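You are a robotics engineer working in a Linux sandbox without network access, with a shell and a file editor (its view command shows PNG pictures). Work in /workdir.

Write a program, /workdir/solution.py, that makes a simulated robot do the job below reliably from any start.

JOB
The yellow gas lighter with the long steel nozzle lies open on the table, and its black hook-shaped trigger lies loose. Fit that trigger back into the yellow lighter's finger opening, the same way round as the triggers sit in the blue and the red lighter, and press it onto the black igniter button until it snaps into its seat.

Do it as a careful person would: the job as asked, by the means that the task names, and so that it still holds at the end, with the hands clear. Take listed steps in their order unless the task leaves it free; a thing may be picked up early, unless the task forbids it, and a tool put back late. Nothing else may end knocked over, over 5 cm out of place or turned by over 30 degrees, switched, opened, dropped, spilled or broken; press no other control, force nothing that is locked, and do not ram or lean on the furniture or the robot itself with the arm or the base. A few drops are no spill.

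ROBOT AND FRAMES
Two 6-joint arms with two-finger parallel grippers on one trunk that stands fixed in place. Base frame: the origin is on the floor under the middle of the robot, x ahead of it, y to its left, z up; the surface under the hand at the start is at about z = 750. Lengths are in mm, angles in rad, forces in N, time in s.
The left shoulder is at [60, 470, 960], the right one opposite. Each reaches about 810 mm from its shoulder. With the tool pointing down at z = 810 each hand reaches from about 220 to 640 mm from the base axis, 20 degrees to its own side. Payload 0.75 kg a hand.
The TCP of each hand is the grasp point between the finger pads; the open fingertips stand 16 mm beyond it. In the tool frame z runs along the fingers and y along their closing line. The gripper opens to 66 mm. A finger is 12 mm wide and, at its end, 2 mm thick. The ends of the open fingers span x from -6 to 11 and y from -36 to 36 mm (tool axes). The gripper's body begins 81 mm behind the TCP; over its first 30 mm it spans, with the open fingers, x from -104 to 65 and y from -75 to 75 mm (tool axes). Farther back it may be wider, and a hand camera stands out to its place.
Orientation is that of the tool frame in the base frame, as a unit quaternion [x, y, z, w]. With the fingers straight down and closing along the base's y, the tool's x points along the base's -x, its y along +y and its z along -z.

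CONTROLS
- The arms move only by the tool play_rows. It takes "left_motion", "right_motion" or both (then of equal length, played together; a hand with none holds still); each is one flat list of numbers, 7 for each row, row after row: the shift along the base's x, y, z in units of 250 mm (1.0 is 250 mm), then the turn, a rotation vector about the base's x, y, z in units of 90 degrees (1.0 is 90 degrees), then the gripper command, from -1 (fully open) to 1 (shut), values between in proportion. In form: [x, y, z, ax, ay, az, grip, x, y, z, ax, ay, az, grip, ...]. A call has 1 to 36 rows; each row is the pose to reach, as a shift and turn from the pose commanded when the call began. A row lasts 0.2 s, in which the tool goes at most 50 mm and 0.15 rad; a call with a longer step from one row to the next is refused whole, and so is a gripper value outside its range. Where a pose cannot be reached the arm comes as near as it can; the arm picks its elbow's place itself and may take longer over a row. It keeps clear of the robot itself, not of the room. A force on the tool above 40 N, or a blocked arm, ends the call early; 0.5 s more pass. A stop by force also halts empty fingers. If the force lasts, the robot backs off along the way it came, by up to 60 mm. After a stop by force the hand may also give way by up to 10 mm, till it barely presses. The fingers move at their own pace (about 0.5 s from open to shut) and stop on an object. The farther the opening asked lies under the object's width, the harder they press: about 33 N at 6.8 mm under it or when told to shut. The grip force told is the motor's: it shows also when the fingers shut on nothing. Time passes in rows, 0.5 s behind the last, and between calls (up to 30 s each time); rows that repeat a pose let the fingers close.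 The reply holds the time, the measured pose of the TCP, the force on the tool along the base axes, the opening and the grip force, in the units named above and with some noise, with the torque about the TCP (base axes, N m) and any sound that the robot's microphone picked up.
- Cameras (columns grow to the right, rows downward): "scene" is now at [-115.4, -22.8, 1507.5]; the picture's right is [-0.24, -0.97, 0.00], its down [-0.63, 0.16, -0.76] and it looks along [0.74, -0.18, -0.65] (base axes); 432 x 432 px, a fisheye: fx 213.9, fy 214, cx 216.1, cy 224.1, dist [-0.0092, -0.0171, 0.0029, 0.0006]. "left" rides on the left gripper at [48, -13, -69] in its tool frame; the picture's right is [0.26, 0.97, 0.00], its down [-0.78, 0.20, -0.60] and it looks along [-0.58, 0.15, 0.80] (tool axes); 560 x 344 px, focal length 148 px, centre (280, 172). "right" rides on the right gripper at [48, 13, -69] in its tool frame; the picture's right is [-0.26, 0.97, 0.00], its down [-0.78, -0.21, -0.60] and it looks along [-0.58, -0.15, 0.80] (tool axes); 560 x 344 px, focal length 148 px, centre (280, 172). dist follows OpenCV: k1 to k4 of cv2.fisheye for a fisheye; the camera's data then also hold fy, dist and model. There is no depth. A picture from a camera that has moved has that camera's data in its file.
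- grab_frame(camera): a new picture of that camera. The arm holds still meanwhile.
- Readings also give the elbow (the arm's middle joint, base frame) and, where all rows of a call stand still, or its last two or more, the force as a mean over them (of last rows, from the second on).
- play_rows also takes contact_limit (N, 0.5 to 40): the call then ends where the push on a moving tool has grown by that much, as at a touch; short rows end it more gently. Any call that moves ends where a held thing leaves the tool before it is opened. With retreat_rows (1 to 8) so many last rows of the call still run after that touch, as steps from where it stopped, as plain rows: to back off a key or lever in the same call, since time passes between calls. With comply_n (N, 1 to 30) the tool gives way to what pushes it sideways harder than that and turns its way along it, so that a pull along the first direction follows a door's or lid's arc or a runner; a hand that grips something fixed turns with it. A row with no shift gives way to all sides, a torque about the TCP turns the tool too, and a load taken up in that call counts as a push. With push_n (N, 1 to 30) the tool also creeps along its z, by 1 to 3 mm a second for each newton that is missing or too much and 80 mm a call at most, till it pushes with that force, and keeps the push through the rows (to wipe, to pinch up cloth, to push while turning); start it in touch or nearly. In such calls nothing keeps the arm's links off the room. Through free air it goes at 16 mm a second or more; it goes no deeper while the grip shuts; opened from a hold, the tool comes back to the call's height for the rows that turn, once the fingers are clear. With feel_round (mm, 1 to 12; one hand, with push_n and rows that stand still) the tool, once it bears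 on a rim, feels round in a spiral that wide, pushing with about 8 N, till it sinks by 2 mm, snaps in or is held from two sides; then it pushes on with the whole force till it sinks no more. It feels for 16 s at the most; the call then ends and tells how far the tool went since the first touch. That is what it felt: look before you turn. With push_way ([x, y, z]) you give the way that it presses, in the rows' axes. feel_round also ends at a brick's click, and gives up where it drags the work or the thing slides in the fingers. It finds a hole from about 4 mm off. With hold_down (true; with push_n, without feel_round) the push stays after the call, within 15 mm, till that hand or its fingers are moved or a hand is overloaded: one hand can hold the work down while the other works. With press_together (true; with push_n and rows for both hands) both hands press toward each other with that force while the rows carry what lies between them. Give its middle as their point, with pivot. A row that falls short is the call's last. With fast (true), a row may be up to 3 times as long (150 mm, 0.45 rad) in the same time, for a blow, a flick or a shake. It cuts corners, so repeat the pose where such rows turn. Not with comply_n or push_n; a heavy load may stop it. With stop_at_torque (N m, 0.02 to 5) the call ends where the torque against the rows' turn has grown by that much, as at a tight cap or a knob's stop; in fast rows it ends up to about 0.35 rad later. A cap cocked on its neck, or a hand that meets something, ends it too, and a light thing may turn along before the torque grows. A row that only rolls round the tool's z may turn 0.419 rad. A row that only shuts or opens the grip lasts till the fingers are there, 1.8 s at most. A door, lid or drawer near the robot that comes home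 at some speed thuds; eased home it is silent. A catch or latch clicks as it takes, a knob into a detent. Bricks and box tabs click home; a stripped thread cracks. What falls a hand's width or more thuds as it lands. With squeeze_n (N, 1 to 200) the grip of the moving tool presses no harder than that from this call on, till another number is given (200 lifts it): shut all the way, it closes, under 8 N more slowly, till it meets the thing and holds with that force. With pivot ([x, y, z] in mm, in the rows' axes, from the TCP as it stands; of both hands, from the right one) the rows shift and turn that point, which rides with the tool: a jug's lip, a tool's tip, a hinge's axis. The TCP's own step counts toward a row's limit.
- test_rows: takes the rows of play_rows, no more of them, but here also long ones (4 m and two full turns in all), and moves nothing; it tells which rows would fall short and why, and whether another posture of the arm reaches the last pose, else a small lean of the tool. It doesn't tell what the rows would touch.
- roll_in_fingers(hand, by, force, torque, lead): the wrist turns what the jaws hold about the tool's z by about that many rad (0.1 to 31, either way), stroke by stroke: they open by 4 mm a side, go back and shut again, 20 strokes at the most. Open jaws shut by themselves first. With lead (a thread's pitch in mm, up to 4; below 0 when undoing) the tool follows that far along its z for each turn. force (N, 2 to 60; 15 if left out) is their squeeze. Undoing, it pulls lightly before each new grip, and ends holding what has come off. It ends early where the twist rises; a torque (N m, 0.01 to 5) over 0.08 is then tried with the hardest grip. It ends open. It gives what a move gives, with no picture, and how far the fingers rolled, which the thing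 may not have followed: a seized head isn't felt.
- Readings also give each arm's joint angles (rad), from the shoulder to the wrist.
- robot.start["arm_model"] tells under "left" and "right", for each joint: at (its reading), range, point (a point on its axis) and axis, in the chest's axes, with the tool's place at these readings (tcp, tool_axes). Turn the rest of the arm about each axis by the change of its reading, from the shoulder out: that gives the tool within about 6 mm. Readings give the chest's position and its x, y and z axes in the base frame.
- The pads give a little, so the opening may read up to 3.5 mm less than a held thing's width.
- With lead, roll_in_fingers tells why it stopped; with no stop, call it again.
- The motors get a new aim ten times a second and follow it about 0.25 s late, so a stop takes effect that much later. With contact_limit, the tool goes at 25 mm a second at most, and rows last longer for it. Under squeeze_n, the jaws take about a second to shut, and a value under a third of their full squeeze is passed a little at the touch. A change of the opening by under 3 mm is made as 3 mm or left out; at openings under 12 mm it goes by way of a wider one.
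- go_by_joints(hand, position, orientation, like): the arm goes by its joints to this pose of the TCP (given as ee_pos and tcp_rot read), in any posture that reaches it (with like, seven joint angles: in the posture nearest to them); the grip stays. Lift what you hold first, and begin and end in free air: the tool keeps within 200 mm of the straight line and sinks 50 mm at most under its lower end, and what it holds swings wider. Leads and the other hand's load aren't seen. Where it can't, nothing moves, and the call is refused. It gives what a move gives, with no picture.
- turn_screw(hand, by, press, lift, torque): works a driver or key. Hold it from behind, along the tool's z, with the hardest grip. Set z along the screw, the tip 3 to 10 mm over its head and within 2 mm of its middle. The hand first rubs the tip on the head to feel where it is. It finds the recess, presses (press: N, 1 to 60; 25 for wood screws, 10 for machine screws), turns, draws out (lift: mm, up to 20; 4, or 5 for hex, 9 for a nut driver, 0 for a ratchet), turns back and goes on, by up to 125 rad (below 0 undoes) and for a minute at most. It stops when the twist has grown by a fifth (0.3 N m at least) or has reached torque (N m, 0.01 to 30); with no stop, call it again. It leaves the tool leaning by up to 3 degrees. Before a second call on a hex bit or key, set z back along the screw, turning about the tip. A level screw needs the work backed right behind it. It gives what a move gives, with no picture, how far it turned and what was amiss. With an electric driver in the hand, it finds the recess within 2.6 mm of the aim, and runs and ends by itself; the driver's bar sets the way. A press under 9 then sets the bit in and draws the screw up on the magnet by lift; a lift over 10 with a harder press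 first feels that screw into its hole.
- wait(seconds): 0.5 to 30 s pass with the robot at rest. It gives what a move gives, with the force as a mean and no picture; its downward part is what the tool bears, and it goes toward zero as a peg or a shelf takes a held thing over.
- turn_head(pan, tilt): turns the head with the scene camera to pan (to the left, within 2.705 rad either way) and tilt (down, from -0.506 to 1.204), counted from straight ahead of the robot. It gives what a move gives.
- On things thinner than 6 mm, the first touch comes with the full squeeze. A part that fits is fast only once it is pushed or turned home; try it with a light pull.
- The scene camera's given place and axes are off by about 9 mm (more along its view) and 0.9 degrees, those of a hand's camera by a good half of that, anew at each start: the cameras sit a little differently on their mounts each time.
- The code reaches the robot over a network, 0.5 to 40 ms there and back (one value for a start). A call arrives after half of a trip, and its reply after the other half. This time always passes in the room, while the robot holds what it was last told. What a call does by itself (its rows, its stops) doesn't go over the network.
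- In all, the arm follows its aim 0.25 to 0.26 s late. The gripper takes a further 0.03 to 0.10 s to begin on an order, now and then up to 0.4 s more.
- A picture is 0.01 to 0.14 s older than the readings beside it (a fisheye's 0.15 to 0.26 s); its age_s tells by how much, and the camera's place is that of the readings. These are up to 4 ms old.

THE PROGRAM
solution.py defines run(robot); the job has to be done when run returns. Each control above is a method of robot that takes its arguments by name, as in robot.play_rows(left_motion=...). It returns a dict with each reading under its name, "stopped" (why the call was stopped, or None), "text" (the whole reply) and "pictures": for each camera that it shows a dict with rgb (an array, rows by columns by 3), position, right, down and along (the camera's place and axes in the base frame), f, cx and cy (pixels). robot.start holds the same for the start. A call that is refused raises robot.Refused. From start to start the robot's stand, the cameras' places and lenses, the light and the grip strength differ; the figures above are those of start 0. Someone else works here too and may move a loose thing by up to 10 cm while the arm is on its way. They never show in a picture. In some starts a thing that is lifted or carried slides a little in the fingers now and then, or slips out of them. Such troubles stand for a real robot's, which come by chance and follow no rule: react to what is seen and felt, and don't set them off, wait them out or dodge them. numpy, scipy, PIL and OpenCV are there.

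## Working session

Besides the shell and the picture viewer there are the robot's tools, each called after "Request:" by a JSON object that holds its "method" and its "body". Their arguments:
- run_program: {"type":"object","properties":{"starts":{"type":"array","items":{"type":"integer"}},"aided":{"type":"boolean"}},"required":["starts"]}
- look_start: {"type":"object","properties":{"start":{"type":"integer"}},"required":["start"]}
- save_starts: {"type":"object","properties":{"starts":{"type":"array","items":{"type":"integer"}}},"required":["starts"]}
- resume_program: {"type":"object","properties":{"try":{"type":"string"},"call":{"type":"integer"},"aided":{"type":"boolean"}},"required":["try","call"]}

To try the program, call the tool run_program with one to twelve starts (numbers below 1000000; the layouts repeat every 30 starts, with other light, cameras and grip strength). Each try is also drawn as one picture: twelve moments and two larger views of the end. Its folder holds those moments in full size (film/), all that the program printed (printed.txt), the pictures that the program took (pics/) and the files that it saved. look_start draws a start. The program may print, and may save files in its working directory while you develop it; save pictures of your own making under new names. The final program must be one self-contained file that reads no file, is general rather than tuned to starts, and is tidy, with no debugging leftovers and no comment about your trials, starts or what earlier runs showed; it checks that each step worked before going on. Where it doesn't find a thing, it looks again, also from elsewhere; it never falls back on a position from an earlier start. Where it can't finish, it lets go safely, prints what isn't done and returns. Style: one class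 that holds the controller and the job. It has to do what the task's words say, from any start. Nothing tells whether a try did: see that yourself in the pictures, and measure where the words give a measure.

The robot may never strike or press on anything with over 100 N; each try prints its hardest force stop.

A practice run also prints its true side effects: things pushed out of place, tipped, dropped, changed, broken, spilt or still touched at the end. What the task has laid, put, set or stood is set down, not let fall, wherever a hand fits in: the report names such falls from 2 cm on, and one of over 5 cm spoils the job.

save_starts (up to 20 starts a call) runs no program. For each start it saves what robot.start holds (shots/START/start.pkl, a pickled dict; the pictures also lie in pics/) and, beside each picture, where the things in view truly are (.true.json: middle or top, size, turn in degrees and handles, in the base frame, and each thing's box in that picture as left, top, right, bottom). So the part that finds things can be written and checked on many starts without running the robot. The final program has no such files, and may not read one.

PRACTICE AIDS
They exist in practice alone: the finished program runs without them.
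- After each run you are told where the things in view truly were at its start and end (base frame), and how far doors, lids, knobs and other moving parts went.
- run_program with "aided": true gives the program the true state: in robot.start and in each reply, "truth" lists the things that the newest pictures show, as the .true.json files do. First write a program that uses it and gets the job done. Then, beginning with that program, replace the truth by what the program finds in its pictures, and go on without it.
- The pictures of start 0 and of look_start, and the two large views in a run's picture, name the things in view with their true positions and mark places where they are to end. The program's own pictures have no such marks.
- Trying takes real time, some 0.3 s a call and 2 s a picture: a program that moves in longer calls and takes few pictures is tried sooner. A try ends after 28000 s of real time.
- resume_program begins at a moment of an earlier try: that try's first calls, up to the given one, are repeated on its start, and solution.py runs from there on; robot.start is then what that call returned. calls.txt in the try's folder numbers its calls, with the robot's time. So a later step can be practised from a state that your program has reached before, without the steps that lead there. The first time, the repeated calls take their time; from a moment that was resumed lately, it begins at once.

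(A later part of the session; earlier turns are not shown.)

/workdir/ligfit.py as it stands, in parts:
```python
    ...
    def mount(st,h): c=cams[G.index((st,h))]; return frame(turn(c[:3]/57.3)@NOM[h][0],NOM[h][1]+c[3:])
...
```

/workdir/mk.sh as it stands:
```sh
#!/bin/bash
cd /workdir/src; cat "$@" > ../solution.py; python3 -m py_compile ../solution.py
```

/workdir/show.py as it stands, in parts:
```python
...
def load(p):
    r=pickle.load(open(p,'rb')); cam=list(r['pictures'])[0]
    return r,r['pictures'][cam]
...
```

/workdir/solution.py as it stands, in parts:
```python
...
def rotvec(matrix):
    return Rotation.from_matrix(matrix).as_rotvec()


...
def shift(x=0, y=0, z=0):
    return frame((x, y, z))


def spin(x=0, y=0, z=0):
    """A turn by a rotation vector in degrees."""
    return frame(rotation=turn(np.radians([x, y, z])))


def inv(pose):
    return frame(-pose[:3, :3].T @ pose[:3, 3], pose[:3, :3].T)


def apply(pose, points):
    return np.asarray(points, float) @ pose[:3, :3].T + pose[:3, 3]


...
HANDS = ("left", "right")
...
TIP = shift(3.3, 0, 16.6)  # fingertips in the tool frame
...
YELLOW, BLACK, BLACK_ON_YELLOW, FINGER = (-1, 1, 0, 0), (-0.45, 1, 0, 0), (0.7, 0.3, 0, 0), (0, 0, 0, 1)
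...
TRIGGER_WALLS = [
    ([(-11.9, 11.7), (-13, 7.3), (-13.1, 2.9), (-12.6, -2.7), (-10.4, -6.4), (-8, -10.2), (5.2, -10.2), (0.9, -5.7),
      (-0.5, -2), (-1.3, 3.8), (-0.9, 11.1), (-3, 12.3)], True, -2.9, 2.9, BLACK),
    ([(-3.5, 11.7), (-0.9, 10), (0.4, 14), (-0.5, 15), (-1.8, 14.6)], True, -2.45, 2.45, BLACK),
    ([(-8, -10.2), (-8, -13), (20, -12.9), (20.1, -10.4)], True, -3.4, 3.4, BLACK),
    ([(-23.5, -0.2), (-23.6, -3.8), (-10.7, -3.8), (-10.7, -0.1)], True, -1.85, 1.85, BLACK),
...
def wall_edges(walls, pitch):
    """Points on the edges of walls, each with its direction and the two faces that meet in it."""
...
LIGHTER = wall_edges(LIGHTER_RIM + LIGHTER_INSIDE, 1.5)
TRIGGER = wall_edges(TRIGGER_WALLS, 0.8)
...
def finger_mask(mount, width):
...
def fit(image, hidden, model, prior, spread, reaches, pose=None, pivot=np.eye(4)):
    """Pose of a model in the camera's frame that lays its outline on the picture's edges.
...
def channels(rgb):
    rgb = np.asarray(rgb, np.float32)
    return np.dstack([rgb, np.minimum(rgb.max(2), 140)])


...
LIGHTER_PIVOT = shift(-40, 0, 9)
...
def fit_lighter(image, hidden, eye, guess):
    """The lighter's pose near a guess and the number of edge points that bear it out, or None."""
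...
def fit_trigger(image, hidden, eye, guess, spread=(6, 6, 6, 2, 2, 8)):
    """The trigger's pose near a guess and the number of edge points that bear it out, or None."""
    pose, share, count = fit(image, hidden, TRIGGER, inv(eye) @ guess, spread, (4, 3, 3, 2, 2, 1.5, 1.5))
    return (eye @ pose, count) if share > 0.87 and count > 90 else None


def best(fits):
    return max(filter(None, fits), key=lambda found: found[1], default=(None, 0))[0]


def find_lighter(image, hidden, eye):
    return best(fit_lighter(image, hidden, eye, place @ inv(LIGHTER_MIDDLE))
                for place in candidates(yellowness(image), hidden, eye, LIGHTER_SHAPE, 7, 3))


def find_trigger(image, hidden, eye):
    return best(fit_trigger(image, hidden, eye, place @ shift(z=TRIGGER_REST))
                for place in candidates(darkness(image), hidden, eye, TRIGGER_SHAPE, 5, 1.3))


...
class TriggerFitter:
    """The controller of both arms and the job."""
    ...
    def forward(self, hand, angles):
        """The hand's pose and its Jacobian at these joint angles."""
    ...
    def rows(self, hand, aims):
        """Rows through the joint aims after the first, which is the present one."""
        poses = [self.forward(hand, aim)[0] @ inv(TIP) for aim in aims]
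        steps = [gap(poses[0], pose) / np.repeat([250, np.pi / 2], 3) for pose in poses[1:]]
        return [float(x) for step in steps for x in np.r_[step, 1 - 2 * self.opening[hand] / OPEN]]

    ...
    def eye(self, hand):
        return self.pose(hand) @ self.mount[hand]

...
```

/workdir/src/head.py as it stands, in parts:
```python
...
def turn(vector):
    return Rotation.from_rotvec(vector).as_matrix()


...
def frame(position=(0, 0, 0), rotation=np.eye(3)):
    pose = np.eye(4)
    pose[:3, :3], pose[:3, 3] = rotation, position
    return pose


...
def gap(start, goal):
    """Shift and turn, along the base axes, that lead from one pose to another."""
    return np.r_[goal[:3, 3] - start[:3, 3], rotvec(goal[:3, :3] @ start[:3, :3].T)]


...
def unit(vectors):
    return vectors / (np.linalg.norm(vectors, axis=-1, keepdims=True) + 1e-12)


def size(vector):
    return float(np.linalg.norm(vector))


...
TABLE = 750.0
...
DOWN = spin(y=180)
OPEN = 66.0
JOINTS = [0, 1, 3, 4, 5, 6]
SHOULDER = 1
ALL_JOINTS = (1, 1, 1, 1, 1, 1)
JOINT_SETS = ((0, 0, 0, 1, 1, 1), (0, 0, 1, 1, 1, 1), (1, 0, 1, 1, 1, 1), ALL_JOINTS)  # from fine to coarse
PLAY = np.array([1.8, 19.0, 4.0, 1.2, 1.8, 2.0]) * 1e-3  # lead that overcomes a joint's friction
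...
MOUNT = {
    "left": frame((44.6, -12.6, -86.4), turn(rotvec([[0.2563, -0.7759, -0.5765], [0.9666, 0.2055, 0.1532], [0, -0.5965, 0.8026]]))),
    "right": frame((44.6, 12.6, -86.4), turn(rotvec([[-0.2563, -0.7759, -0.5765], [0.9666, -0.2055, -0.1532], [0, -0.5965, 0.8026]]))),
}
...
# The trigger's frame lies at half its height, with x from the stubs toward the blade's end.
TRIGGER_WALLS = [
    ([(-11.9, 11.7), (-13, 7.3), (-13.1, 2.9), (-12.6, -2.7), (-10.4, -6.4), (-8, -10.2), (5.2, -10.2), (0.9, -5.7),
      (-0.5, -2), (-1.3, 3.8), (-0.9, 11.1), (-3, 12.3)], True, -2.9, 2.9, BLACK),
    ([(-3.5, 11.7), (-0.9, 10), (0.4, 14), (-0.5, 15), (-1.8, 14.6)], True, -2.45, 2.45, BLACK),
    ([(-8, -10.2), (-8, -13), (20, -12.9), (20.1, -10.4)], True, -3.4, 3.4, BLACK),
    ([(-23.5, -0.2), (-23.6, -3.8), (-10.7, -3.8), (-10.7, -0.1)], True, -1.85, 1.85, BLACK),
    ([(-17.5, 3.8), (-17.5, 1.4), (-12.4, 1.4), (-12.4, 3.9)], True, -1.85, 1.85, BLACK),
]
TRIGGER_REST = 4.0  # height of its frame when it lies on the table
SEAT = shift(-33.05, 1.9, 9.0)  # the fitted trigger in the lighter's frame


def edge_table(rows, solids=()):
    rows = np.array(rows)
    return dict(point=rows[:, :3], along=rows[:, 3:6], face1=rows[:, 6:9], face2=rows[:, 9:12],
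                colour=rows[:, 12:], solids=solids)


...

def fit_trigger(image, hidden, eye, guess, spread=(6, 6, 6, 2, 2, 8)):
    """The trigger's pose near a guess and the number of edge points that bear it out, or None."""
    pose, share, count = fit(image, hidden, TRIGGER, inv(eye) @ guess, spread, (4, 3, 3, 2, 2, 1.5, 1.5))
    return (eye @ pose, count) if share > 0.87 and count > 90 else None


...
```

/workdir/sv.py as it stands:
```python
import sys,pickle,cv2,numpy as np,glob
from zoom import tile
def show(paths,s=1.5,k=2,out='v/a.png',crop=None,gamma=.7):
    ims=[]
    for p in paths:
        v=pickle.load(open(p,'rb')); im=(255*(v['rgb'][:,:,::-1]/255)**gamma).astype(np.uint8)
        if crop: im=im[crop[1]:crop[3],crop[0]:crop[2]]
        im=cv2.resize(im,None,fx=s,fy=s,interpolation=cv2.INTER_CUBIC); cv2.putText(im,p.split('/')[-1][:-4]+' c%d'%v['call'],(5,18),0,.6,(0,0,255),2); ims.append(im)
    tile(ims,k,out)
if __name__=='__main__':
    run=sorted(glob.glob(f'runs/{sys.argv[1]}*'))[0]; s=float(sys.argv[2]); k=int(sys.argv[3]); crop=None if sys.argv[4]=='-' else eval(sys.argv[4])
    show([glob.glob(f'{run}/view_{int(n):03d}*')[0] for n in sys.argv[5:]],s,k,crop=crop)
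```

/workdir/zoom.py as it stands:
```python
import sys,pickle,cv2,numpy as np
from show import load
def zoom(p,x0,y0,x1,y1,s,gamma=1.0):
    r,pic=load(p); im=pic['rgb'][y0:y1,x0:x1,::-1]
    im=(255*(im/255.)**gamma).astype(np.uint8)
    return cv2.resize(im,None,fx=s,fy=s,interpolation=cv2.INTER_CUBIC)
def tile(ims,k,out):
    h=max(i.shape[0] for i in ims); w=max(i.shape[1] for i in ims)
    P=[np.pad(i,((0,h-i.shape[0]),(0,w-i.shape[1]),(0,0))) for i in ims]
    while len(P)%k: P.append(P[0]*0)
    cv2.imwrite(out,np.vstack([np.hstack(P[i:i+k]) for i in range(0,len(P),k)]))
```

```bash
cd /workdir; cat runs/037_start0/printed.txt | cut -c1-260 | tail -60; cat shots/1/pics/*scene.true.json | head -120
```

```text
11 [ -0.3 -10.3   4.3] FL [11.3  0.9  5. ] FR [-0.  -0.1  0.9] pl [  9.9 319.3 764.2] pr [155.3 318.3 754.3]
13 [ -0.1 -10.2   4.3] FL [10.5  1.8  8.7] FR [ 0.1 -0.3  1.6] pl [ 10.2 319.5 764.1] pr [155.4 318.4 754.3]
15 [  0.2 -10.1   4.2] FL [8.7 0.6 9.9] FR [-0.6  0.3  1.5] pl [ 10.3 319.6 764. ] pr [155.8 318.6 754.1]
17 [ 0.3 -9.9  4.1] FL [ 8.6 -1.2 14.2] FR [0.  0.6 1.6] pl [ 10.3 319.9 763.8] pr [155.9 318.8 754.1]
   call 19 TEXT ['heard: snap'] {'heard': 'snap'}
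19 [ 0.3 -9.7  3.9] FL [ 8.1  0.6 17.5] FR [0.4 0.2 1.4] pl [ 10.6 320.  763.1] pr [156.2 318.9 754.1]
21 [ 0.6 -9.6  3.2] FL [ 7.8  1.5 19.5] FR [ 1.2 -0.   1.8] pl [ 10.8 320.1 763. ] pr [156.2 319.  754.3]
23 [ 0.8 -9.5  3.1] FL [ 8.1 -0.  21.3] FR [-0.2  1.4  1.4] pl [ 10.9 320.2 763.1] pr [156.4 319.  754.3]
25 [ 0.9 -9.3  3.2] FL [ 8.4  1.5 24. ] FR [ 0.2 -0.1  1.8] pl [ 11.  320.3 763. ] pr [156.4 319.1 754.3]
27 [ 1.  -9.2  3.1] FL [10.2  1.4 27.5] FR [ 0.5 -0.2  1.9] pl [ 11.1 320.5 763. ] pr [156.5 319.2 754.4]
time_s: 189.4
left_ee_pos: [300.7, 100.3, 779.2]
left_tcp_rot: [0.983, 0.177, 0.031, 0.044]
left_ft_force: [4.9, -9.1, 27.5]
left_mean force: [4.44, -9.34, 28.21]
left_ft_torque: [0.14, 0.16, 0.04]
left_grip_width: 0.0
left_grip_force: 17.3
left_joint angles: [1.005, 0.539, 0.0, 1.803, -0.038, 0.695, -1.754]
left_elbow: [169.9, 296.9, 1187.0]
right_ee_pos: [356.2, -41.8, 770.2]
right_tcp_rot: [0.785, -0.563, -0.218, -0.141]
right_ft_force: [0.0, -0.5, 1.9]
right_mean force: [0.36, -0.35, 2.51]
right_ft_torque: [-0.07, -0.02, -0.11]
right_grip_width: 9.3
right_grip_force: 33.2
right_joint angles: [0.789, 0.742, 0.0, 1.55, 0.726, 0.763, -1.625]
right_elbow: [234.0, -295.1, 1140.9]
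left joints allow a turn about the tool's z of: [1.222, -4.712]
right joints allow a turn about the tool's z of: [4.538, -1.396]
chest position: [-0.2, 0.0, 959.9]
chest axes: [[1.0, 0.0, 0.0004], [0.0, 1.0, 0.0001], [-0.0004, -0.0001, 1.0]]
head pan, tilt: [-0.244, 0.705]
29  FL [14.1  1.2  7.1] FR [-2.5  0.5  0.9] pl [  7.2 320.  763.2] pr [153.9 317.8 754.9]
   TRUE  rel [-31.6   0.9   2. ] yaw -7.299999999999997 tilt 1 [755.0, 763.0] L [319.0, 69.0, 757.0] -70.0 1 btn 0.8 gas -0.0
31  FL [ 8.2  1.1 -3. ] FR [-1.7  0.7  0.9] pl [ -5.7 318.1 762.5] pr [153.9 317.7 754.9]
   TRUE  rel [-30.3   1.5   2. ] yaw -7.299999999999997 tilt 1 [755.0, 763.0] L [319.0, 69.0, 757.0] -70.0 1 btn -0.0 gas -0.0
33  FL [ 7.4  1.  -7.3] FR [-0.  -0.6  0.7] pl [-10.5 317.3 768.7] pr [154.  317.7 754.8]
   TRUE  rel [-30.3   1.5   2. ] yaw -7.299999999999997 tilt 1 [755.0, 763.0] L [319.0, 69.0, 757.0] -70.0 1 btn -0.0 gas -0.0
38  err [ 0.8 -1.1  1.5 -1.9  0.2 -6.5] 0.84/102 0.76/139 grasp  F [ 4.1 -7.6  0.1]
   TRUE  rel [-31.3   1.8   2. ] yaw -7.299999999999997 tilt 1 [755.0, 763.0] L [319.0, 68.0, 757.0] -70.0 1 btn None gas None
39  err [ 0.7 -0.6  2.2 -0.5 -0.5 -6.2] 0.84/101 0.74/136 grasp  F [ 4.1 -7.6  0.1]
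   TRUE  rel [-31.3   1.8   2. ] yaw -7.299999999999997 tilt 1 [755.0, 763.0] L [319.0, 68.0, 757.0] -70.0 1 btn None gas None
KEPT in after call 39
   TRUE  rel [-30.3   1.5   2. ] yaw -7.299999999999997 tilt 1 [755.0, 764.0] L [319.0, 68.0, 757.0] -70.0 1 btn -0.0 gas None
0.0
   TRUE  rel [-31.6   1.4   2. ] yaw -8.299999999999997 tilt 1 [755.0, 764.0] L [320.0, 66.0, 757.0] -69.0 1 btn None gas None
56  FL [ 0.6  0.4 -4.1] FR [0.7 0.4 1.7] pl [  5.1 339.6 763.7] pr [155.9 318.9 754.1]
   TRUE  rel [-31.6   1.4   2. ] yaw -8.299999999999997 tilt 1 [755.0, 764.0] L [320.0, 66.0, 757.0] -69.0 1 btn None gas None
58  FL [ 2.   1.1 -6.2] FR [1.1 0.3 1.2] pl [  3.3 339.1 763.9] pr [155.9 318.9 754. ]
   TRUE  rel [-31.6   1.4   2. ] yaw -8.299999999999997 tilt 1 [755.0, 764.0] L [320.0, 66.0, 757.0] -69.0 1 btn None gas None
60  FL [ 1.5  0.3 -8.4] FR [ 0.2 -1.8  1.2] pl [  1.1 338.5 764.9] pr [155.9 318.9 754. ]
   TRUE  rel [-31.6   1.4   2. ] yaw -8.299999999999997 tilt 1 [755.0, 764.0] L [320.0, 66.0, 757.0] -69.0 1 btn None gas None
62  FL [ 1.8  0.4 -8.5] FR [-0.4 -0.8  1.3] pl [  1.4 338.7 768.7] pr [155.9 318.9 754. ]
   TRUE  rel [-31.6   1.4   2. ] yaw -8.299999999999997 tilt 1 [755.0, 764.0] L [320.0, 66.0, 757.0] -69.0 1 btn None gas None
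64  FL [-0.1  0.4 -8.5] FR [ 0.2 -0.3  1.5] pl [  1.  338.3 772.4] pr [155.8 318.8 753.9]
   TRUE  rel [-31.6   1.4   2. ] yaw -8.299999999999997 tilt 1 [755.0, 764.0] L [320.0, 66.0, 757.0] -69.0 1 btn -0.0 gas None
66  FL [-0.2 -0.2 -8.5] FR [-0.2  0.7  1.6] pl [  0.9 338.4 775.1] pr [155.8 318.8 753.9]
   TRUE  rel [-31.6   1.4   2. ] yaw -8.299999999999997 tilt 1 [755.0, 764.0] L [320.0, 66.0, 757.0] -69.0 1 btn -0.0 gas None
{"time_s": 0.0, "things": [{"name": "lighter trigger", "centre": [435.0, -87.0, 754.0], "size": [28.0, 45.0, 8.0], "yaw": -90.0, "tilt": 0, "foot_top_z": [750.0, 758.0]}, {"name": "ignition wire", "centre": [355.0, 8.0, 761.0], "corners": [[384.0, -1.0, 761.0], [365.0, 16.0, 760.0], [326.0, -5.0, 761.0], [326.0, -5.0, 761.0]], "top_z": 762.0}, {"name": "yellow lighter gas lever", "centre": [316.0, 1.0, 761.0], "moves": "slides", "axis": [-1.0, 0.0, 0.0], "now": -0.0, "shut_open": [0.0, 4.0]}, {"name": "gas hose", "centre": [348.0, 5.0, 756.0], "corners": [[384.0, 1.0, 759.0], [384.0, 1.0, 759.0], [309.0, -4.0, 759.0], [309.0, -4.0, 759.0]], "top_z": 760.0}, {"name": "gas lighter", "centre": [381.0, 5.0, 757.0], "size": [270.0, 44.0, 15.0], "yaw": 0.0, "tilt": 0, "foot_top_z": [750.0, 765.0], "box": [133, 224, 158, 275]}, {"name": "yellow lighter flame lever", "centre": [307.0, -12.0, 759.0], "moves": "turns", "axis": [1.0, 0.0, 0.0], "pivot": [307.0, -3.0, 759.0], "now": 0.0, "shut_open": [-14.0, 14.0]}, {"name": "small screwdriver", "centre": [625.0, -107.0, 758.0], "size": [134.0, 15.0, 18.0], "yaw": 51.0, "tilt": 30, "foot_top_z": [747.0, 770.0]}, {"name": "lighter cover", "centre": [575.0, -343.0, 764.0], "size": [157.0, 44.0, 9.0], "yaw": 3.0, "tilt": 0, "foot_top_z": [759.0, 768.0], "box": [188, 179, 207, 198]}, {"name": "lighter trigger",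 "centre": [598.0, -339.0, 759.0], "size": [28.0, 44.0, 8.0], "yaw": -90.0, "tilt": 0, "foot_top_z": [755.0, 763.0]}, {"name": "gas lighter", "centre": [631.0, -340.0, 757.0], "size": [270.0, 44.0, 15.0], "yaw": 3.0, "tilt": 0, "foot_top_z": [750.0, 765.0]}, {"name": "lighter cover", "centre": [585.0, -417.0, 764.0], "size": [157.0, 44.0, 9.0], "yaw": -4.0, "tilt": 0, "foot_top_z": [759.0, 768.0], "box": [200, 173, 217, 191]}, {"name": "lighter cover", "centre": [598.0, 84.0, 755.0], "size": [157.0, 44.0, 9.0], "yaw": 58.0, "tilt": 180, "foot_top_z": [751.0, 760.0], "box": [106, 215, 128, 224]}, {"name": "lighter collar", "centre": [646.0, -346.0, 759.0], "size": [32.0, 19.0, 16.0], "yaw": 5.0, "tilt": 0, "foot_top_z": [751.0, 767.0]}, {"name": "lighter collar", "centre": [690.0, -116.0, 759.0], "size": [32.0, 19.0, 16.0], "yaw": -174.0, "tilt": 180, "foot_top_z": [751.0, 767.0]}, {"name": "gas lighter", "centre": [641.0, -420.0, 757.0], "size": [270.0, 44.0, 15.0], "yaw": -4.0, "tilt": 0, "foot_top_z": [750.0, 765.0]}, {"name": "lace mat", "centre": [650.0, 0.0, 750.0], "corners": [[757.0, -194.0, 750.0], [757.0, 193.0, 750.0], [543.0, 193.0, 750.0], [543.0, -194.0, 750.0]], "top_z": 750.0, "own_corners": [[526.0, 173.0, 750.0], [526.0, -173.0, 750.0], [774.0, -174.0, 750.0], [774.0, 173.0, 750.0]], "lies_open": 1.0, "box": [88, 178, 173, 241]}]}
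```

```bash
cd /workdir; cat > t10.py <<'E'
import pickle,glob,numpy as np
from solution import *
np.set_printoptions(precision=2,suppress=True,linewidth=200)
for s in range(0,30,3):
    st=pickle.load(open(f'shots/{s}/start.pkl','rb')); print(s,[(k,p['f'],p['cx'],p['cy']) for k,p in st['pictures'].items()])
print(st.keys()); print(st['arm_model']['left']['range'])
class R: pass
for run in sorted(glob.glob('runs/025_start*'))+['runs/032_start0']:
    s=int(run.split('start')[1]); r=R(); r.start=pickle.load(open(f'shots/{s%30}/start.pkl','rb')); c=TriggerFitter(r)
    P=pickle.load(open(run+'/plays.pkl','rb'))
    for h in HANDS:
        X=[];Y=[]
        for p in P:
            if p['hand']!=h: continue
            pose,J=c.forward(h,p['q1']); F=p['F'].copy(); F[3:]*=1000
            off=(pose@inv(TIP))[:3,3]-pose[:3,3]; F[3:]+=np.cross(off,F[:3])
            X.append(p['aims'][-1]-p['q1']); Y.append(-J.T@F/1000)
        if len(X)<10: continue
        X=np.array(X);Y=np.array(Y)
        print(run,h,len(X),'K',np.array([np.polyfit(X[:,i],Y[:,i],1)[0] for i in range(6)]),'r',np.array([np.corrcoef(X[:,i],Y[:,i])[0,1] for i in range(6)]),'tau sd',Y.std(0))
E
python3 t10.py
```

```text
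0 [('scene', 213.9, 216.1, 224.1), ('right', 148.2, 280.0, 172.0), ('left', 148.2, 280.0, 172.0)]
3 [('scene', 213.9, 216.1, 224.1), ('right', 148.2, 280.0, 172.0), ('left', 148.2, 280.0, 172.0)]
6 [('scene', 213.9, 216.1, 224.1), ('right', 148.2, 280.0, 172.0), ('left', 148.2, 280.0, 172.0)]
9 [('scene', 213.9, 216.1, 224.1), ('right', 148.2, 280.0, 172.0), ('left', 148.2, 280.0, 172.0)]
12 [('scene', 213.9, 216.1, 224.1), ('right', 148.2, 280.0, 172.0), ('left', 148.2, 280.0, 172.0)]
15 [('scene', 213.9, 216.1, 224.1), ('right', 148.2, 280.0, 172.0), ('left', 148.2, 280.0, 172.0)]
18 [('scene', 213.9, 216.1, 224.1), ('right', 148.2, 280.0, 172.0), ('left', 148.2, 280.0, 172.0)]
21 [('scene', 213.9, 216.1, 224.1), ('right', 148.2, 280.0, 172.0), ('left', 148.2, 280.0, 172.0)]
24 [('scene', 213.9, 216.1, 224.1), ('right', 148.2, 280.0, 172.0), ('left', 148.2, 280.0, 172.0)]
27 [('scene', 213.9, 216.1, 224.1), ('right', 148.2, 280.0, 172.0), ('left', 148.2, 280.0, 172.0)]
dict_keys(['stopped', 'text', 'time_s', 'left_ee_pos', 'left_tcp_rot', 'left_ft_force', 'left_ft_torque', 'left_grip_width', 'left_grip_force', 'left_joint angles', 'left_elbow', 'right_ee_pos', 'right_tcp_rot', 'right_ft_force', 'right_ft_torque', 'right_grip_width', 'right_grip_force', 'right_joint angles', 'right_elbow', 'chest position', 'chest axes', 'head pan, tilt', 'pictures', 'arm_model'])
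[[-3.05433, 3.05433], [-1.81514, 1.22173], [0.0, 0.0], [0.03491, 3.10669], [-3.05433, 3.05433], [-1.8326, 2.19911], [-3.05433, 3.05433]]
runs/025_start0 left 25 K [ 37.45  71.79 122.09   0.03 -90.54  -2.01] r [ 0.34  0.5   0.43  0.   -0.4  -0.33] tau sd [0.41 2.87 3.95 0.12 2.61 0.04]
runs/025_start12 left 23 K [22.02 85.63 46.48 -3.88 21.04  2.2 ] r [ 0.23  0.61  0.18 -0.22  0.11  0.26] tau sd [0.31 2.51 3.59 0.13 2.45 0.04]
runs/025_start2 left 28 K [ 13.02  -1.99  18.74   3.3  -38.77   0.55] r [ 0.16 -0.03  0.31  0.29 -0.47  0.07] tau sd [0.32 2.96 4.42 0.1  3.23 0.04]
runs/025_start4 left 27 K [ 64.64 105.94 125.97 -11.41 -82.79   0.5 ] r [ 0.47  0.55  0.53 -0.44 -0.5   0.05] tau sd [0.46 3.09 3.94 0.17 2.22 0.05]
runs/025_start8 left 27 K [ 13.47  42.24 152.24   2.11 -99.67  -2.95] r [ 0.15  0.33  0.64  0.09 -0.57 -0.46] tau sd [0.34 2.48 3.7  0.16 2.47 0.03]Traceback (most recent call last):
  File "/workdir/t10.py", line 10, in <module>
    P=pickle.load(open(run+'/plays.pkl','rb'))
                  ~~~~^^^^^^^^^^^^^^^^^^^^^^^
FileNotFoundError: [Errno 2] No such file or directory: 'runs/032_start0/plays.pkl'
```

```bash
cd /workdir; rm -f v/a.png; python3 sv.py 037 2.6 2 "(130,60,430,280)" 65 70 82 83; cat src/x18.py; cat src/x17.py
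```

```text
def run(robot):
    c=Z(robot,'/workdir/runs/030_start0/state_x6.pkl'); h='left'; r='right'; c.calls=0; c.verbose=False
    c.both()
    c.move(h,c.to_seat(shift(5,-1,9)@spin(z=1)),4); c.both()
    for k in range(2): ok=c.settle(h,c.to_seat(shift(1,-1,7)@spin(z=1))); c.both(f'{ok}')
    c.keep('top')
    for k in range(18): c.down(1,-1,-2)
    c.keep('b')
def run(robot):
    c=Z(robot,'/workdir/runs/030_start0/state_x6.pkl'); h='left'; r='right'; c.calls=0; c.verbose=False
    c.both()
    for k in range(7): c.step(-1.3,-1.8,.3)
    c.keep('a')
    for k in range(10): c.step(-1.5,-1.8,.3,1.5)
    c.keep('b')
```

View /workdir/v/a.png

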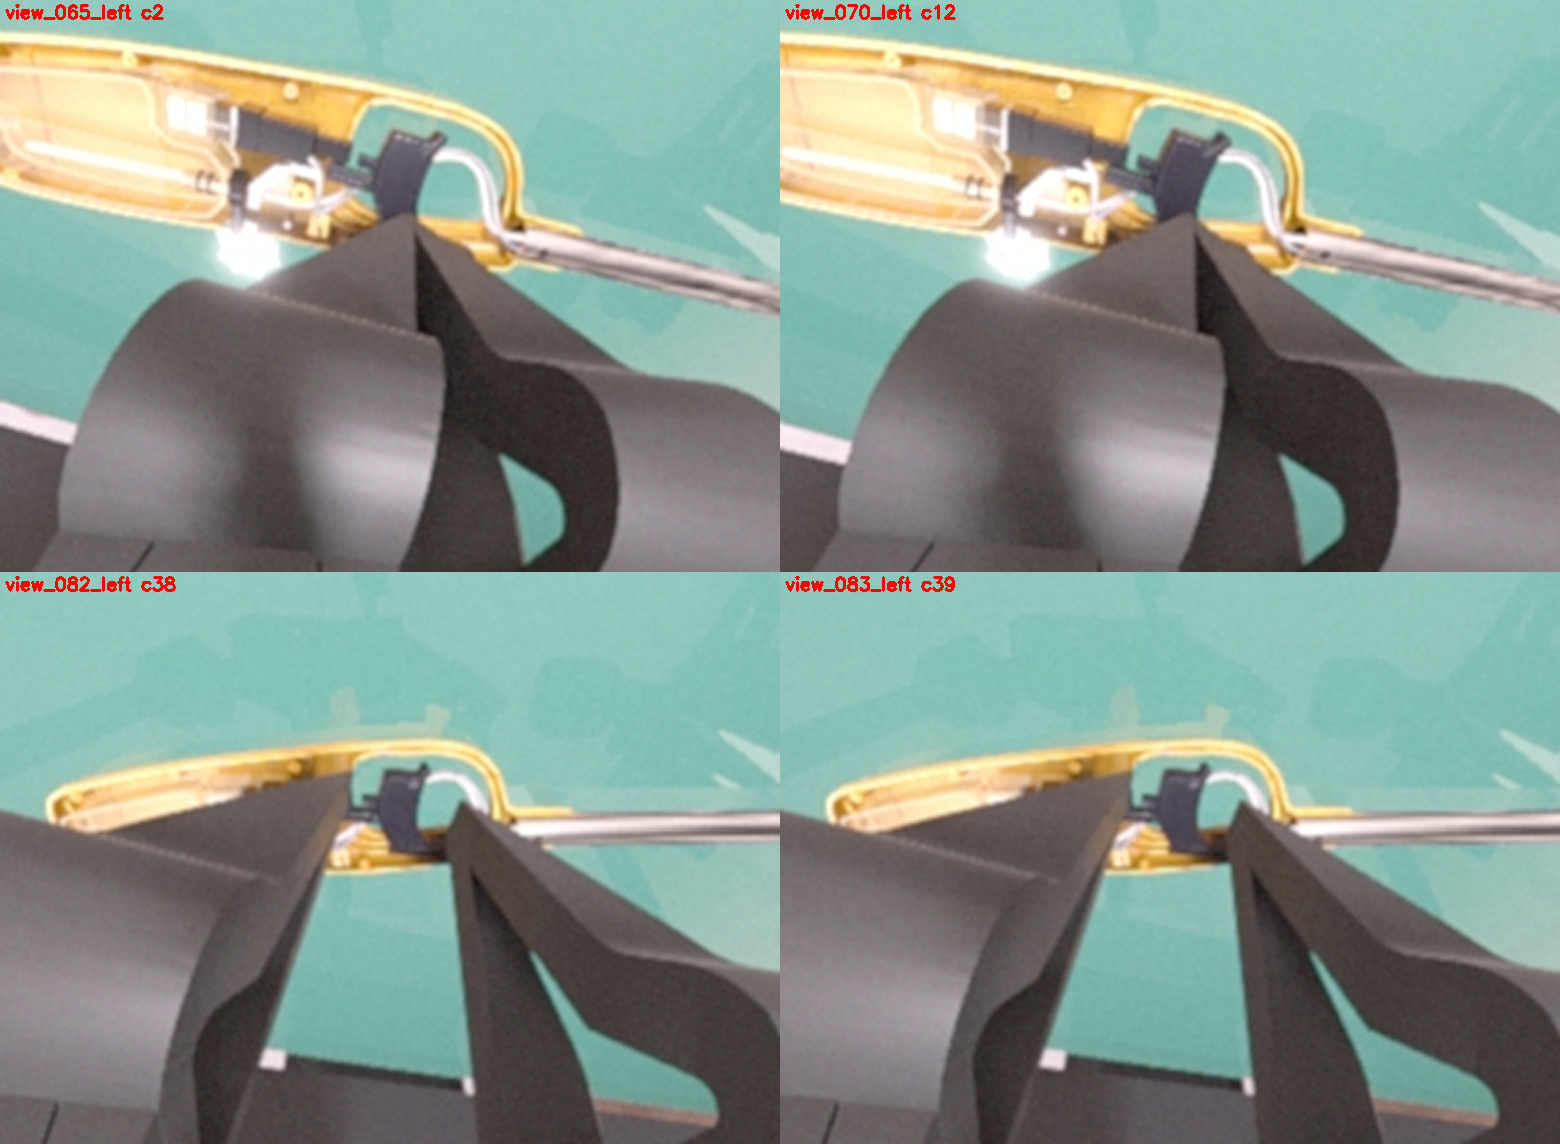

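```bash
cd /workdir; cp -r src src_037; python3 - <<'E'
import re
from solution import *
s=0.968
for c,cl,f,t,_ in TRIGGER_WALLS:
    print('    ([%s], True, %.1f, %.1f, BLACK),'%(', '.join('(%g, %g)'%(round(x*s,1),round(y*s,1)) for x,y in c),f*s,t*s))
E
cat > t11.py <<'E'
import pickle,glob,cv2,numpy as np,re
import solution as S
from solution import *
np.set_printoptions(precision=1,suppress=True,linewidth=200)
def deg(T): return np.r_[T[:3,3], np.degrees(rotvec(T[:3,:3]))]
s=.968
S.TRIGGER=TRIGGER=wall_edges([(np.array(c)*s,cl,f*s,t*s,k) for c,cl,f,t,k in TRIGGER_WALLS],0.8)
for run in sorted(glob.glob('runs/025_start*')):
    t=open(run+'/printed.txt').read(); zt=float(re.findall(r'touch \[([^]]*)\]',t)[0].split()[-1]); print(run,zt)
    T=None;L=None; rows=[]; lr=[]
    for p in sorted(glob.glob(run+'/view*')):
        v=pickle.load(open(p,'rb')); im=channels(v['rgb']); eye=v['pose']@v['mount']; hid=finger_mask(v['mount'],v['width'])
        n=int(p.split('view_')[1][:3])
        if 3<=n<=7:
            T=best([fit_trigger(im,hid,eye,T)]) if T is not None else None
            if T is None: T=find_trigger(im,hid,eye)
            if T is not None: rows.append(np.r_[zt+4-T[2,3],deg(T)[3:5]])
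        if n>=8:
            L=best([fit_lighter(im,hid,eye,L)]) if L is not None else None
            if L is None: L=find_lighter(im,hid,eye)
            if L is not None: lr.append(np.r_[zt+9-apply(L,(-40,0,9))[2],deg(L)[3:5]])
    print('  T',*rows); print('  L',*lr)
st=pickle.load(open('runs/037_start0/state_in.pkl','rb'))
for p in ['runs/036_start0/view_080_left.pkl','runs/036_start0/view_081_left.pkl']+['runs/037_start0/view_%03d_left.pkl'%n for n in (81,82,83)]:
    v=pickle.load(open(p,'rb')); im=channels(v['rgb']); eye=v['pose']@v['mount']; hid=finger_mask(v['mount'],v['width'])
    L=best([fit_lighter(im,hid,eye,st['L']['left'])])
    if L is None: L=find_lighter(im,hid,eye)
    if L is None: print('none'); continue
    for k in range(2): L=eye@fit(im,hid,LIGHTER,inv(eye)@L,(10,10,10,2.3,2.3,4),(4,3,2,2,1.5),None,LIGHTER_PIVOT)[0]
    P,sh,n=fit(im,hid,TRIGGER,inv(eye)@L@shift(-32.3,.9,9)@spin(z=-7),(3,3,.1,.3,.3,5),(4,3,2,2,1.5,1.5)); print(p,deg(inv(L)@eye@P),round(sh,2),n,deg(L))
E
python3 t11.py
```

```text
    ([(-11.5, 11.3), (-12.6, 7.1), (-12.7, 2.8), (-12.2, -2.6), (-10.1, -6.2), (-7.7, -9.9), (5, -9.9), (0.9, -5.5), (-0.5, -1.9), (-1.3, 3.7), (-0.9, 10.7), (-2.9, 11.9)], True, -2.8, 2.8, BLACK),
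    ([(-3.4, 11.3), (-0.9, 9.7), (0.4, 13.6), (-0.5, 14.5), (-1.7, 14.1)], True, -2.4, 2.4, BLACK),
    ([(-7.7, -9.9), (-7.7, -12.6), (19.4, -12.5), (19.5, -10.1)], True, -3.3, 3.3, BLACK),
    ([(-22.7, -0.2), (-22.8, -3.7), (-10.4, -3.7), (-10.4, -0.1)], True, -1.8, 1.8, BLACK),
    ([(-16.9, 3.7), (-16.9, 1.4), (-12, 1.4), (-12, 3.8)], True, -1.8, 1.8, BLACK),
runs/025_start0 751.06
  T [ 2.8 -2.5 -0.5] [ 3.2 -2.4  0.1] [ 3.7 -2.4  0.8] [ 2.9 -1.8  1.1] [ 2.5 -1.4  1.2]
  L [ 0.6 -1.8  1.3] [ 1.6 -2.7  1.8] [ 1.2 -2.1  1.6] [ 1.6 -2.7  1.6]
runs/025_start12 748.16
  T [-0.2 -0.9 -1.9] [-0.9 -0.7 -2.4] [-0.9 -0.4 -2.4] [-1.  -0.1 -2.2] [-1.3  0.9 -2.1]
  L [-1.3 -1.2 -1.2] [-0.2 -1.1 -1.3] [-0.2 -1.3 -1.3] [ 0.1 -1.5 -1.2]
runs/025_start2 749.97
  T [ 0.9 -1.9  0.1] [ 1.2 -2.5  0.9] [ 1.1 -2.5  1.3] [ 1.  -2.4  1. ] [ 0.8 -1.4  1.5]
  L [-0.4 -2.5  2. ] [-0.1 -2.6  1.9] [ 0.4 -2.5  1.8] [ 0.4 -2.4  1.5]
runs/025_start4 748.48
  T [-1.2  1.7 -0. ] [-0.8  1.9  0.2] [-0.7  1.9  0. ] [-0.7  2.4  0. ] [-0.7  2.7 -0.1]
  L [-0.1  0.8  0.5] [-0.1  0.9  0.4] [-0.2  1.3  0.4] [-0.1  0.8  0.4]
runs/025_start8 751.91
  T [-1.1 -0.7  1. ] [-1.1 -0.4  1. ] [-0.8 -0.9  1. ] [-0.5 -1.   1.1] [-0.8 -0.5  1.3]
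  L [ 0.3 -1.8  1.9] [ 0.5 -1.6  1.8] [ 0.4 -2.   1.7] [ 0.4 -2.2  1.7]
runs/036_start0/view_080_left.pkl [-32.2   1.7   9.   -0.4  -0.2  -7.5] 0.81 104 [321.6  72.  748.7   3.4  -0.5 -69.5]
runs/036_start0/view_081_left.pkl [-32.3   0.7   9.1   0.2  -0.   -6.3] 0.86 138 [320.9  71.6 747.1  -1.4   4.4 -70.5]
runs/037_start0/view_081_left.pkl [-32.2   1.8   9.   -0.3  -0.2  -7.1] 0.82 129 [321.6  72.  748.8   3.3  -0.6 -69.7]
none
none
```

```bash
cd /workdir; python3 - <<'E'
import re
p='src/head.py'; t=open(p).read()
a=t.index('TRIGGER_WALLS = ['); b=t.index('def edge_table')
t=t[:a]+'''TRIGGER_WALLS = [
    ([(-11.5, 11.3), (-12.6, 7.1), (-12.7, 2.8), (-12.2, -2.6), (-10.1, -6.2), (-7.7, -9.9), (5, -9.9), (0.9, -5.5),
      (-0.5, -1.9), (-1.3, 3.7), (-0.9, 10.7), (-2.9, 11.9)], True, -2.8, 2.8, BLACK),
    ([(-3.4, 11.3), (-0.9, 9.7), (0.4, 13.6), (-0.5, 14.5), (-1.7, 14.1)], True, -2.4, 2.4, BLACK),
    ([(-7.7, -9.9), (-7.7, -12.6), (19.4, -12.5), (19.5, -10.1)], True, -3.3, 3.3, BLACK),
    ([(-22.7, -0.2), (-22.8, -3.7), (-10.4, -3.7), (-10.4, -0.1)], True, -1.8, 1.8, BLACK),
    ([(-16.9, 3.7), (-16.9, 1.4), (-12, 1.4), (-12, 3.8)], True, -1.8, 1.8, BLACK),
]
TRIGGER_REST = 4.0  # height of its frame when it lies on the table
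SEAT = shift(-32.2, 1.5, 9.0) @ spin(z=-7)  # the fitted trigger in the lighter's frame


'''+t[b:]
t=t.replace('''def fit_trigger(image, hidden, eye, guess, spread=(6, 6, 6, 2, 2, 8)):
    """The trigger's pose near a guess and the number of edge points that bear it out, or None."""
    pose, share, count = fit(image, hidden, TRIGGER, inv(eye) @ guess, spread, (4, 3, 3, 2, 2, 1.5, 1.5))
    return (eye @ pose, count) if share > 0.87 and count > 90 else None
''','''def fit_trigger(image, hidden, eye, guess, spread=(6, 6, 6, 2, 2, 8), least=0.87, pivot=np.eye(4)):
    """The trigger's pose near a guess and the number of edge points that bear it out, or None."""
    pose, share, count = fit(image, hidden, TRIGGER, inv(eye) @ guess, spread, (4, 3, 3, 2, 2, 1.5, 1.5), pivot=pivot)
    return (eye @ pose, count) if share > least and count > 100 * least else None
''')
t=t.replace('''SHOULDER = 1
''','''SHOULDER, ROLL = 1, 5
''')
t=t.replace('''def edge_table(''','''def pointing(point, side, lean):
    """A hand with its fingertips at a point, closing along x and leaning about x, its camera on one side of y."""
    return shift(*point) @ spin(x=lean) @ spin(z=-90 * side) @ DOWN


def holding(side, lean):
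    """The hand in the trigger's frame, across the free end of the hook, which stands over the finger opening."""
    return shift(-6.3, 9.5) @ spin(z=-8) @ pointing((0, lean / 15, abs(lean) / 30), side, lean)


def pressing(side, lean):
    """The shut hand in the trigger's frame, on the root of the blade, where a press doesn't tip it."""
    return shift(-1, -10) @ spin(z=7) @ pointing((0, -5 * (lean < 0), 3.3 + (lean < 0) * abs(lean) / 12), side, lean)


def edge_table(''')
open(p,'w').write(t)
E
cat > src/arm.py <<'E'
class Setback(Exception):
    """A step didn't work; the job goes on from what is then seen."""


class TriggerFitter:
    """The controller of both arms and the job."""

    def __init__(self, robot):
        self.robot = robot
        self.state = dict(robot.start)
        self.chain = {hand: self.read_chain(robot.start, hand) for hand in HANDS}
        self.mount = dict(MOUNT)
        self.opening = {hand: OPEN for hand in HANDS}
        self.lead = {hand: np.zeros(6) for hand in HANDS}  # how far each joint's aim is ahead of the joint
        self.lighter = self.trigger = None  # poses, as last seen
        self.held = None  # the trigger in the frame of the hand that holds it
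        self.snapped = False

    # Kinematics

    @staticmethod
    def read_chain(start, hand):
        model = start["arm_model"][hand]
        chest = frame(start["chest position"], turn(rotvec(np.transpose(start["chest axes"]))))
        return dict(at=np.array(model["at"])[JOINTS], range=np.array(model["range"])[JOINTS],
                    point=apply(chest, np.array(model["point"])[JOINTS]),
                    axis=unit(np.array(model["axis"])[JOINTS] @ chest[:3, :3].T),
                    tip=chest @ frame(model["tcp"], turn(rotvec(np.transpose(model["tool_axes"])))) @ TIP)

    def forward(self, hand, angles):
        """The hand's pose and its Jacobian at these joint angles."""
        chain, link = self.chain[hand], np.eye(4)
        axes, points = np.zeros((6, 3)), np.zeros((6, 3))
        for i, rotation in enumerate(turn(chain["axis"] * (angles - chain["at"])[:, None])):
            axes[i], points[i] = link[:3, :3] @ chain["axis"][i], apply(link, chain["point"][i])
            link = link @ frame(chain["point"][i] - rotation @ chain["point"][i], rotation)
        pose = link @ chain["tip"]
        return pose, np.vstack([np.cross(axes, pose[:3, 3] - points).T, axes.T])

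    def inverse(self, hand, goal, angles, free=ALL_JOINTS):
        """Joint angles for a pose, and what they leave of the way. Where it can't be had, the place comes first."""
        weights = np.repeat([1, 10], 3)
        low, high = (self.chain[hand]["range"] + (0.04, -0.04)).T
        free = np.array(free)
        for _ in range(60):
            pose, jacobian = self.forward(hand, angles)
            miss = gap(pose, goal)
            pull = jacobian.T @ (miss * weights ** 2)
            usable = free * ~((angles <= low) & (pull < 0) | (angles >= high) & (pull > 0))
            jacobian = jacobian * weights[:, None] * usable
            step = np.linalg.solve(jacobian.T @ jacobian + (4 + size(miss * weights) ** 2) * np.eye(6), pull * usable)
            before, angles = angles, np.clip(angles + step / max(1, np.abs(step).max() / 0.3), low, high)
            if size(angles - before) < 1e-5:
                break
        return angles, miss

    def posture(self, hand, goal):
        """Joint angles for a pose far from the present one, and what they leave of the way."""
        angles, tool = self.chain[hand]["at"].copy(), self.chain[hand]["tip"]
        twist = Rotation.from_matrix(tool[:3, :3].T @ goal[:3, :3]).as_euler("xyz")[2]
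        angles, _ = self.inverse(hand, goal @ spin(z=-np.degrees(twist)), angles)
        sense = np.sign(self.chain[hand]["axis"][ROLL] @ tool[:3, 2])
        angles[ROLL] = (angles[ROLL] + sense * twist + np.pi) % (2 * np.pi) - np.pi
        return self.inverse(hand, goal, angles)

    def strain(self, hand, goal):
        """Zero where a pose is reached with room to spare in every joint."""
        angles, miss = self.posture(hand, goal)
        room = np.abs(self.chain[hand]["range"] - angles[:, None]).min(1)
        return size(miss * np.repeat([1, 60], 3)) + 100 * np.maximum(0.25 - room, 0).sum()

    def pose(self, hand):
        return frame(self.state[hand + "_ee_pos"], Rotation.from_quat(self.state[hand + "_tcp_rot"]).as_matrix()) @ TIP

    def angles(self, hand):
        """Joint angles, refined by the finer reading of the hand's place."""
        angles = np.array(self.state[hand + "_joint angles"])[JOINTS]
        pose, jacobian = self.forward(hand, angles)
        weights = 1 / np.array([0.1] * 3 + [7e-4] * 3)
        system = np.vstack([jacobian * weights[:, None], np.eye(6) / 6e-4])
        return angles + np.linalg.lstsq(system, np.r_[gap(pose, self.pose(hand)) * weights, np.zeros(6)], rcond=None)[0]

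    def width(self, hand):
        return self.state[hand + "_grip_width"]

    def force(self, hand):
        return np.array(self.state[hand + "_ft_force"])

    # Motion

    def note(self, reply):
        self.state.update(reply)
        self.snapped |= "snap" in str(reply.get("heard"))
        return reply

    def send(self, hand, steps):
        """Play shifts and turns of the tool, each counted from the pose commanded so far."""
        rows = np.c_[np.array(steps) / np.repeat([250, np.pi / 2], 3), np.full(len(steps), 1 - 2 * self.opening[hand] / OPEN)]
        reply = self.note(self.robot.play_rows(**{hand + "_motion": rows.ravel().tolist()}))
        if reply["stopped"]:
            self.lead[hand] = np.zeros(6)
            raise Setback(f"the {hand} arm was stopped: {reply['stopped']}")

    def play(self, hand, path):
        """Take the joints along a path, aiming far enough ahead to overcome their friction.

        The aim of a joint that is to rest is eased back, so that it doesn't creep on.
        """
        start = self.angles(hand)
        lead, way = self.lead[hand], np.zeros(6)
        aims = [start + lead]
        resting = np.abs(np.array(path) - start).max(0) < 4e-4
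        for here, there in zip([start] + path, path):
            moving = np.abs(there - here) > 2e-4
            way = np.where(moving & ~resting, np.sign(there - here), way)
            needed = np.where(resting, np.clip(lead, -0.4 * PLAY, 0.4 * PLAY), np.where(lead * way < PLAY, way * PLAY, lead))
            if abs(needed - lead)[SHOULDER] > PLAY[SHOULDER]:
                aims.append(here + needed)
            lead = needed
            aims.append(there + lead)
        tools = [self.forward(hand, aim)[0] @ inv(TIP) for aim in aims + aims[-1:]]
        self.send(hand, [gap(tools[0], tool) for tool in tools[1:]])
        end = self.angles(hand)
        lead = aims[-1] - end
        slid = ((end - start) * way > 1.5e-3) | (np.abs(np.array(path) - start).max(0) > 4 * PLAY)
        self.lead[hand] = np.where(slid, way * np.clip(lead * way, 0.3 * PLAY, PLAY), np.clip(lead, -3 * PLAY, 3 * PLAY))

    def move(self, hand, goal, pace=20, free=ALL_JOINTS):
        """Move the fingertips on a straight line, by pace mm a row."""
        start, first = self.pose(hand), self.angles(hand)
        way = gap(start, goal)
        last, _ = self.inverse(hand, goal, first, free) if size(way[3:]) < 0.2 else self.posture(hand, goal)
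        count = int(np.ceil(max(size(way[:3]) / pace, np.abs(last - first).sum() / 0.11, 1)))
        path = []
        for share in np.arange(1, count) / count:
            angles = first + share * (last - first)
            between = frame(start[:3, 3] + share * way[:3], self.forward(hand, angles)[0][:3, :3])
            path.append(self.inverse(hand, between, angles, free)[0])
        path.append(last)
        for k in range(0, count, 26):
            self.play(hand, path[k:k + 26])

    def settle(self, hand, goal, tolerance=(0.4, 0.7), tries=8):
        """Correct the last millimetres with as few joints as will do: the wrist sticks least, the shoulder most."""
        def within(miss, share):
            return size(miss[:2]) < share * tolerance[0] and abs(miss[2]) < tolerance[1] and size(miss[3:]) < share * 0.04

        goal = self.forward(hand, self.inverse(hand, goal, self.angles(hand))[0])[0]
        for _ in range(tries):
            if within(gap(self.pose(hand), goal), 1):
                return
            free = next(free for free in JOINT_SETS
                        if all(free) or within(self.inverse(hand, goal, self.angles(hand), free)[1], 0.8))
            self.move(hand, goal, 4, free)

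    def nudge(self, hand, way):
        """Shift the tool's aim as it is, to press or to ease off."""
        self.send(hand, [np.r_[way * share, 0, 0, 0] for share in (0.5, 1, 1)])

    def grip(self, hand, opening):
        self.opening[hand] = opening
        self.send(hand, np.zeros((3, 6)))
        return self.width(hand)

    def rise(self, hand, height):
        """Lift the fingertips straight up until they are at least this high over the table."""
        missing = TABLE + height - self.pose(hand)[2, 3]
        if missing > 5:
            self.move(hand, shift(z=missing) @ self.pose(hand), 10)

    def travel(self, hand, goal):
        """A long move over everything on the table, with the other hand out of the way."""
        other = HANDS[hand == "left"]
        self.park(other)
        self.rise(hand, 60)
        self.move(hand, shift(z=max(TABLE + 85 - goal[2, 3], 0)) @ goal)
        self.move(hand, goal, 10)

    def park(self, hand):
        if size(self.pose(hand)[:3, 3] - PARKING[hand]) > 50:
            self.rise(hand, 80)
            self.move(hand, frame(PARKING[hand], DOWN[:3, :3]))

    def touch(self, hand, down, deepest):
        """Feel the way down in small steps until the fingertips rest on something."""
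        start, depths = self.pose(hand), [0]
        while len(depths) < 3 or depths[-1] - depths[-3] > 0.5:
            if depths[-1] > deepest or len(depths) > deepest:
                raise Setback("the fingers felt nothing where they should")
            self.move(hand, shift(*(depths[-1] + 2.5) * down) @ start)
            depths.append(gap(start, self.pose(hand))[:3] @ down)

    # Seeing

    def look(self, hand):
        """A new picture, what the hand hides in it and the camera's pose."""
        image = channels(self.note(self.robot.grab_frame(camera=hand))["pictures"][hand]["rgb"])
        return image, finger_mask(self.mount[hand], self.width(hand)), self.pose(hand) @ self.mount[hand]

E
cat > t12.py <<'E'
import pickle,numpy as np,time
from solution import *
np.set_printoptions(precision=2,suppress=True,linewidth=200)
class R: pass
r=R(); r.start=pickle.load(open('shots/0/start.pkl','rb')); c=TriggerFitter(r)
for L in ((331,105),(381,5),(381,105),(381,55)):
    S=shift(*L,750)@SEAT; T=shift(L[0]+54,L[1]-92,754)@spin(z=10.7)
    for h in HANDS:
        for side in (1,-1):
            print(L,h,side,' '.join('%d:%.0f/%.0f'%(lean,c.strain(h,T@holding(side,lean)),c.strain(h,S@holding(side,lean))) for lean in (-30,-20,-10,0,10,20,30)), c.posture(h,T@holding(side,0))[0])
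t=time.time(); c.strain('left',T@holding(1,0)); print(time.time()-t)
E
./mk.sh head.py arm.py; python3 t12.py
```

```text
(331, 105) left 1 -30:0/0 -20:0/0 -10:0/0 0:0/0 10:12/0 20:27/0 30:36/0 [ 0.96  0.94  1.04 -0.    1.16 -0.56]
(331, 105) left -1 -30:0/0 -20:0/0 -10:0/0 0:0/0 10:9/0 20:25/0 30:34/0 [0.95 0.91 1.09 0.   1.14 2.57]
(331, 105) right 1 -30:43/81 -20:34/71 -10:25/61 0:11/51 10:0/37 20:0/17 30:0/8 [0.99 1.08 0.76 0.   1.3  2.52]
(331, 105) right -1 -30:44/62 -20:36/52 -10:27/42 0:14/32 10:0/21 20:0/2 30:0/0 [ 1.    1.11  0.69 -0.    1.34 -0.62]
(381, 5) left 1 -30:11/0 -20:23/0 -10:32/0 0:40/0 10:49/1 20:58/17 30:67/27 [ 0.98  1.18  0.58  0.    1.05 -0.54]
(381, 5) left -1 -30:9/0 -20:22/0 -10:30/0 0:39/0 10:48/0 20:56/13 30:66/26 [ 0.98  1.18  0.58 -0.    1.08  2.6 ]
(381, 5) right 1 -30:27/51 -20:16/41 -10:0/29 0:0/7 10:0/2 20:0/0 30:0/0 [0.81 0.87 1.18 0.   1.09 2.34]
(381, 5) right -1 -30:28/42 -20:19/33 -10:3/36 0:0/2 10:0/0 20:0/0 30:0/0 [ 0.82  0.89  1.15 -0.    1.11 -0.8 ]
(381, 105) left 1 -30:0/0 -20:0/0 -10:0/0 0:11/0 10:26/0 20:34/0 30:43/0 [ 0.89  1.08  0.75 -0.    1.31 -0.64]
(381, 105) left -1 -30:0/0 -20:0/0 -10:0/0 0:8/0 10:24/0 20:33/0 30:41/0 [0.88 1.05 0.81 0.   1.28 2.5 ]
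(381, 105) right 1 -30:50/83 -20:41/72 -10:33/62 0:25/50 10:12/38 20:1/18 30:0/0 [0.93 1.18 0.55 0.   1.34 2.45]
(381, 105) right -1 -30:51/68 -20:43/58 -10:35/48 0:26/37 10:15/27 20:2/13 30:0/0 [ 0.93  1.18  0.55 -0.    1.32 -0.69]
(381, 55) left 1 -30:0/0 -20:3/0 -10:17/0 0:28/0 10:37/0 20:46/0 30:55/8 [ 0.94  1.18  0.55 -0.    1.29 -0.59]
(381, 55) left -1 -30:0/0 -20:1/0 -10:14/0 0:27/0 10:35/0 20:44/0 30:53/6 [0.93 1.18 0.55 0.   1.31 2.55]
(381, 55) right 1 -30:38/67 -20:30/56 -10:22/46 0:5/34 10:0/11 20:0/0 30:0/0 [0.87 1.02 0.87 0.   1.25 2.4 ]
(381, 55) right -1 -30:40/55 -20:31/45 -10:23/35 0:8/25 10:0/6 20:0/0 30:0/0 [ 0.88  1.05  0.82 -0.    1.27 -0.74]
0.0032274723052978516
```

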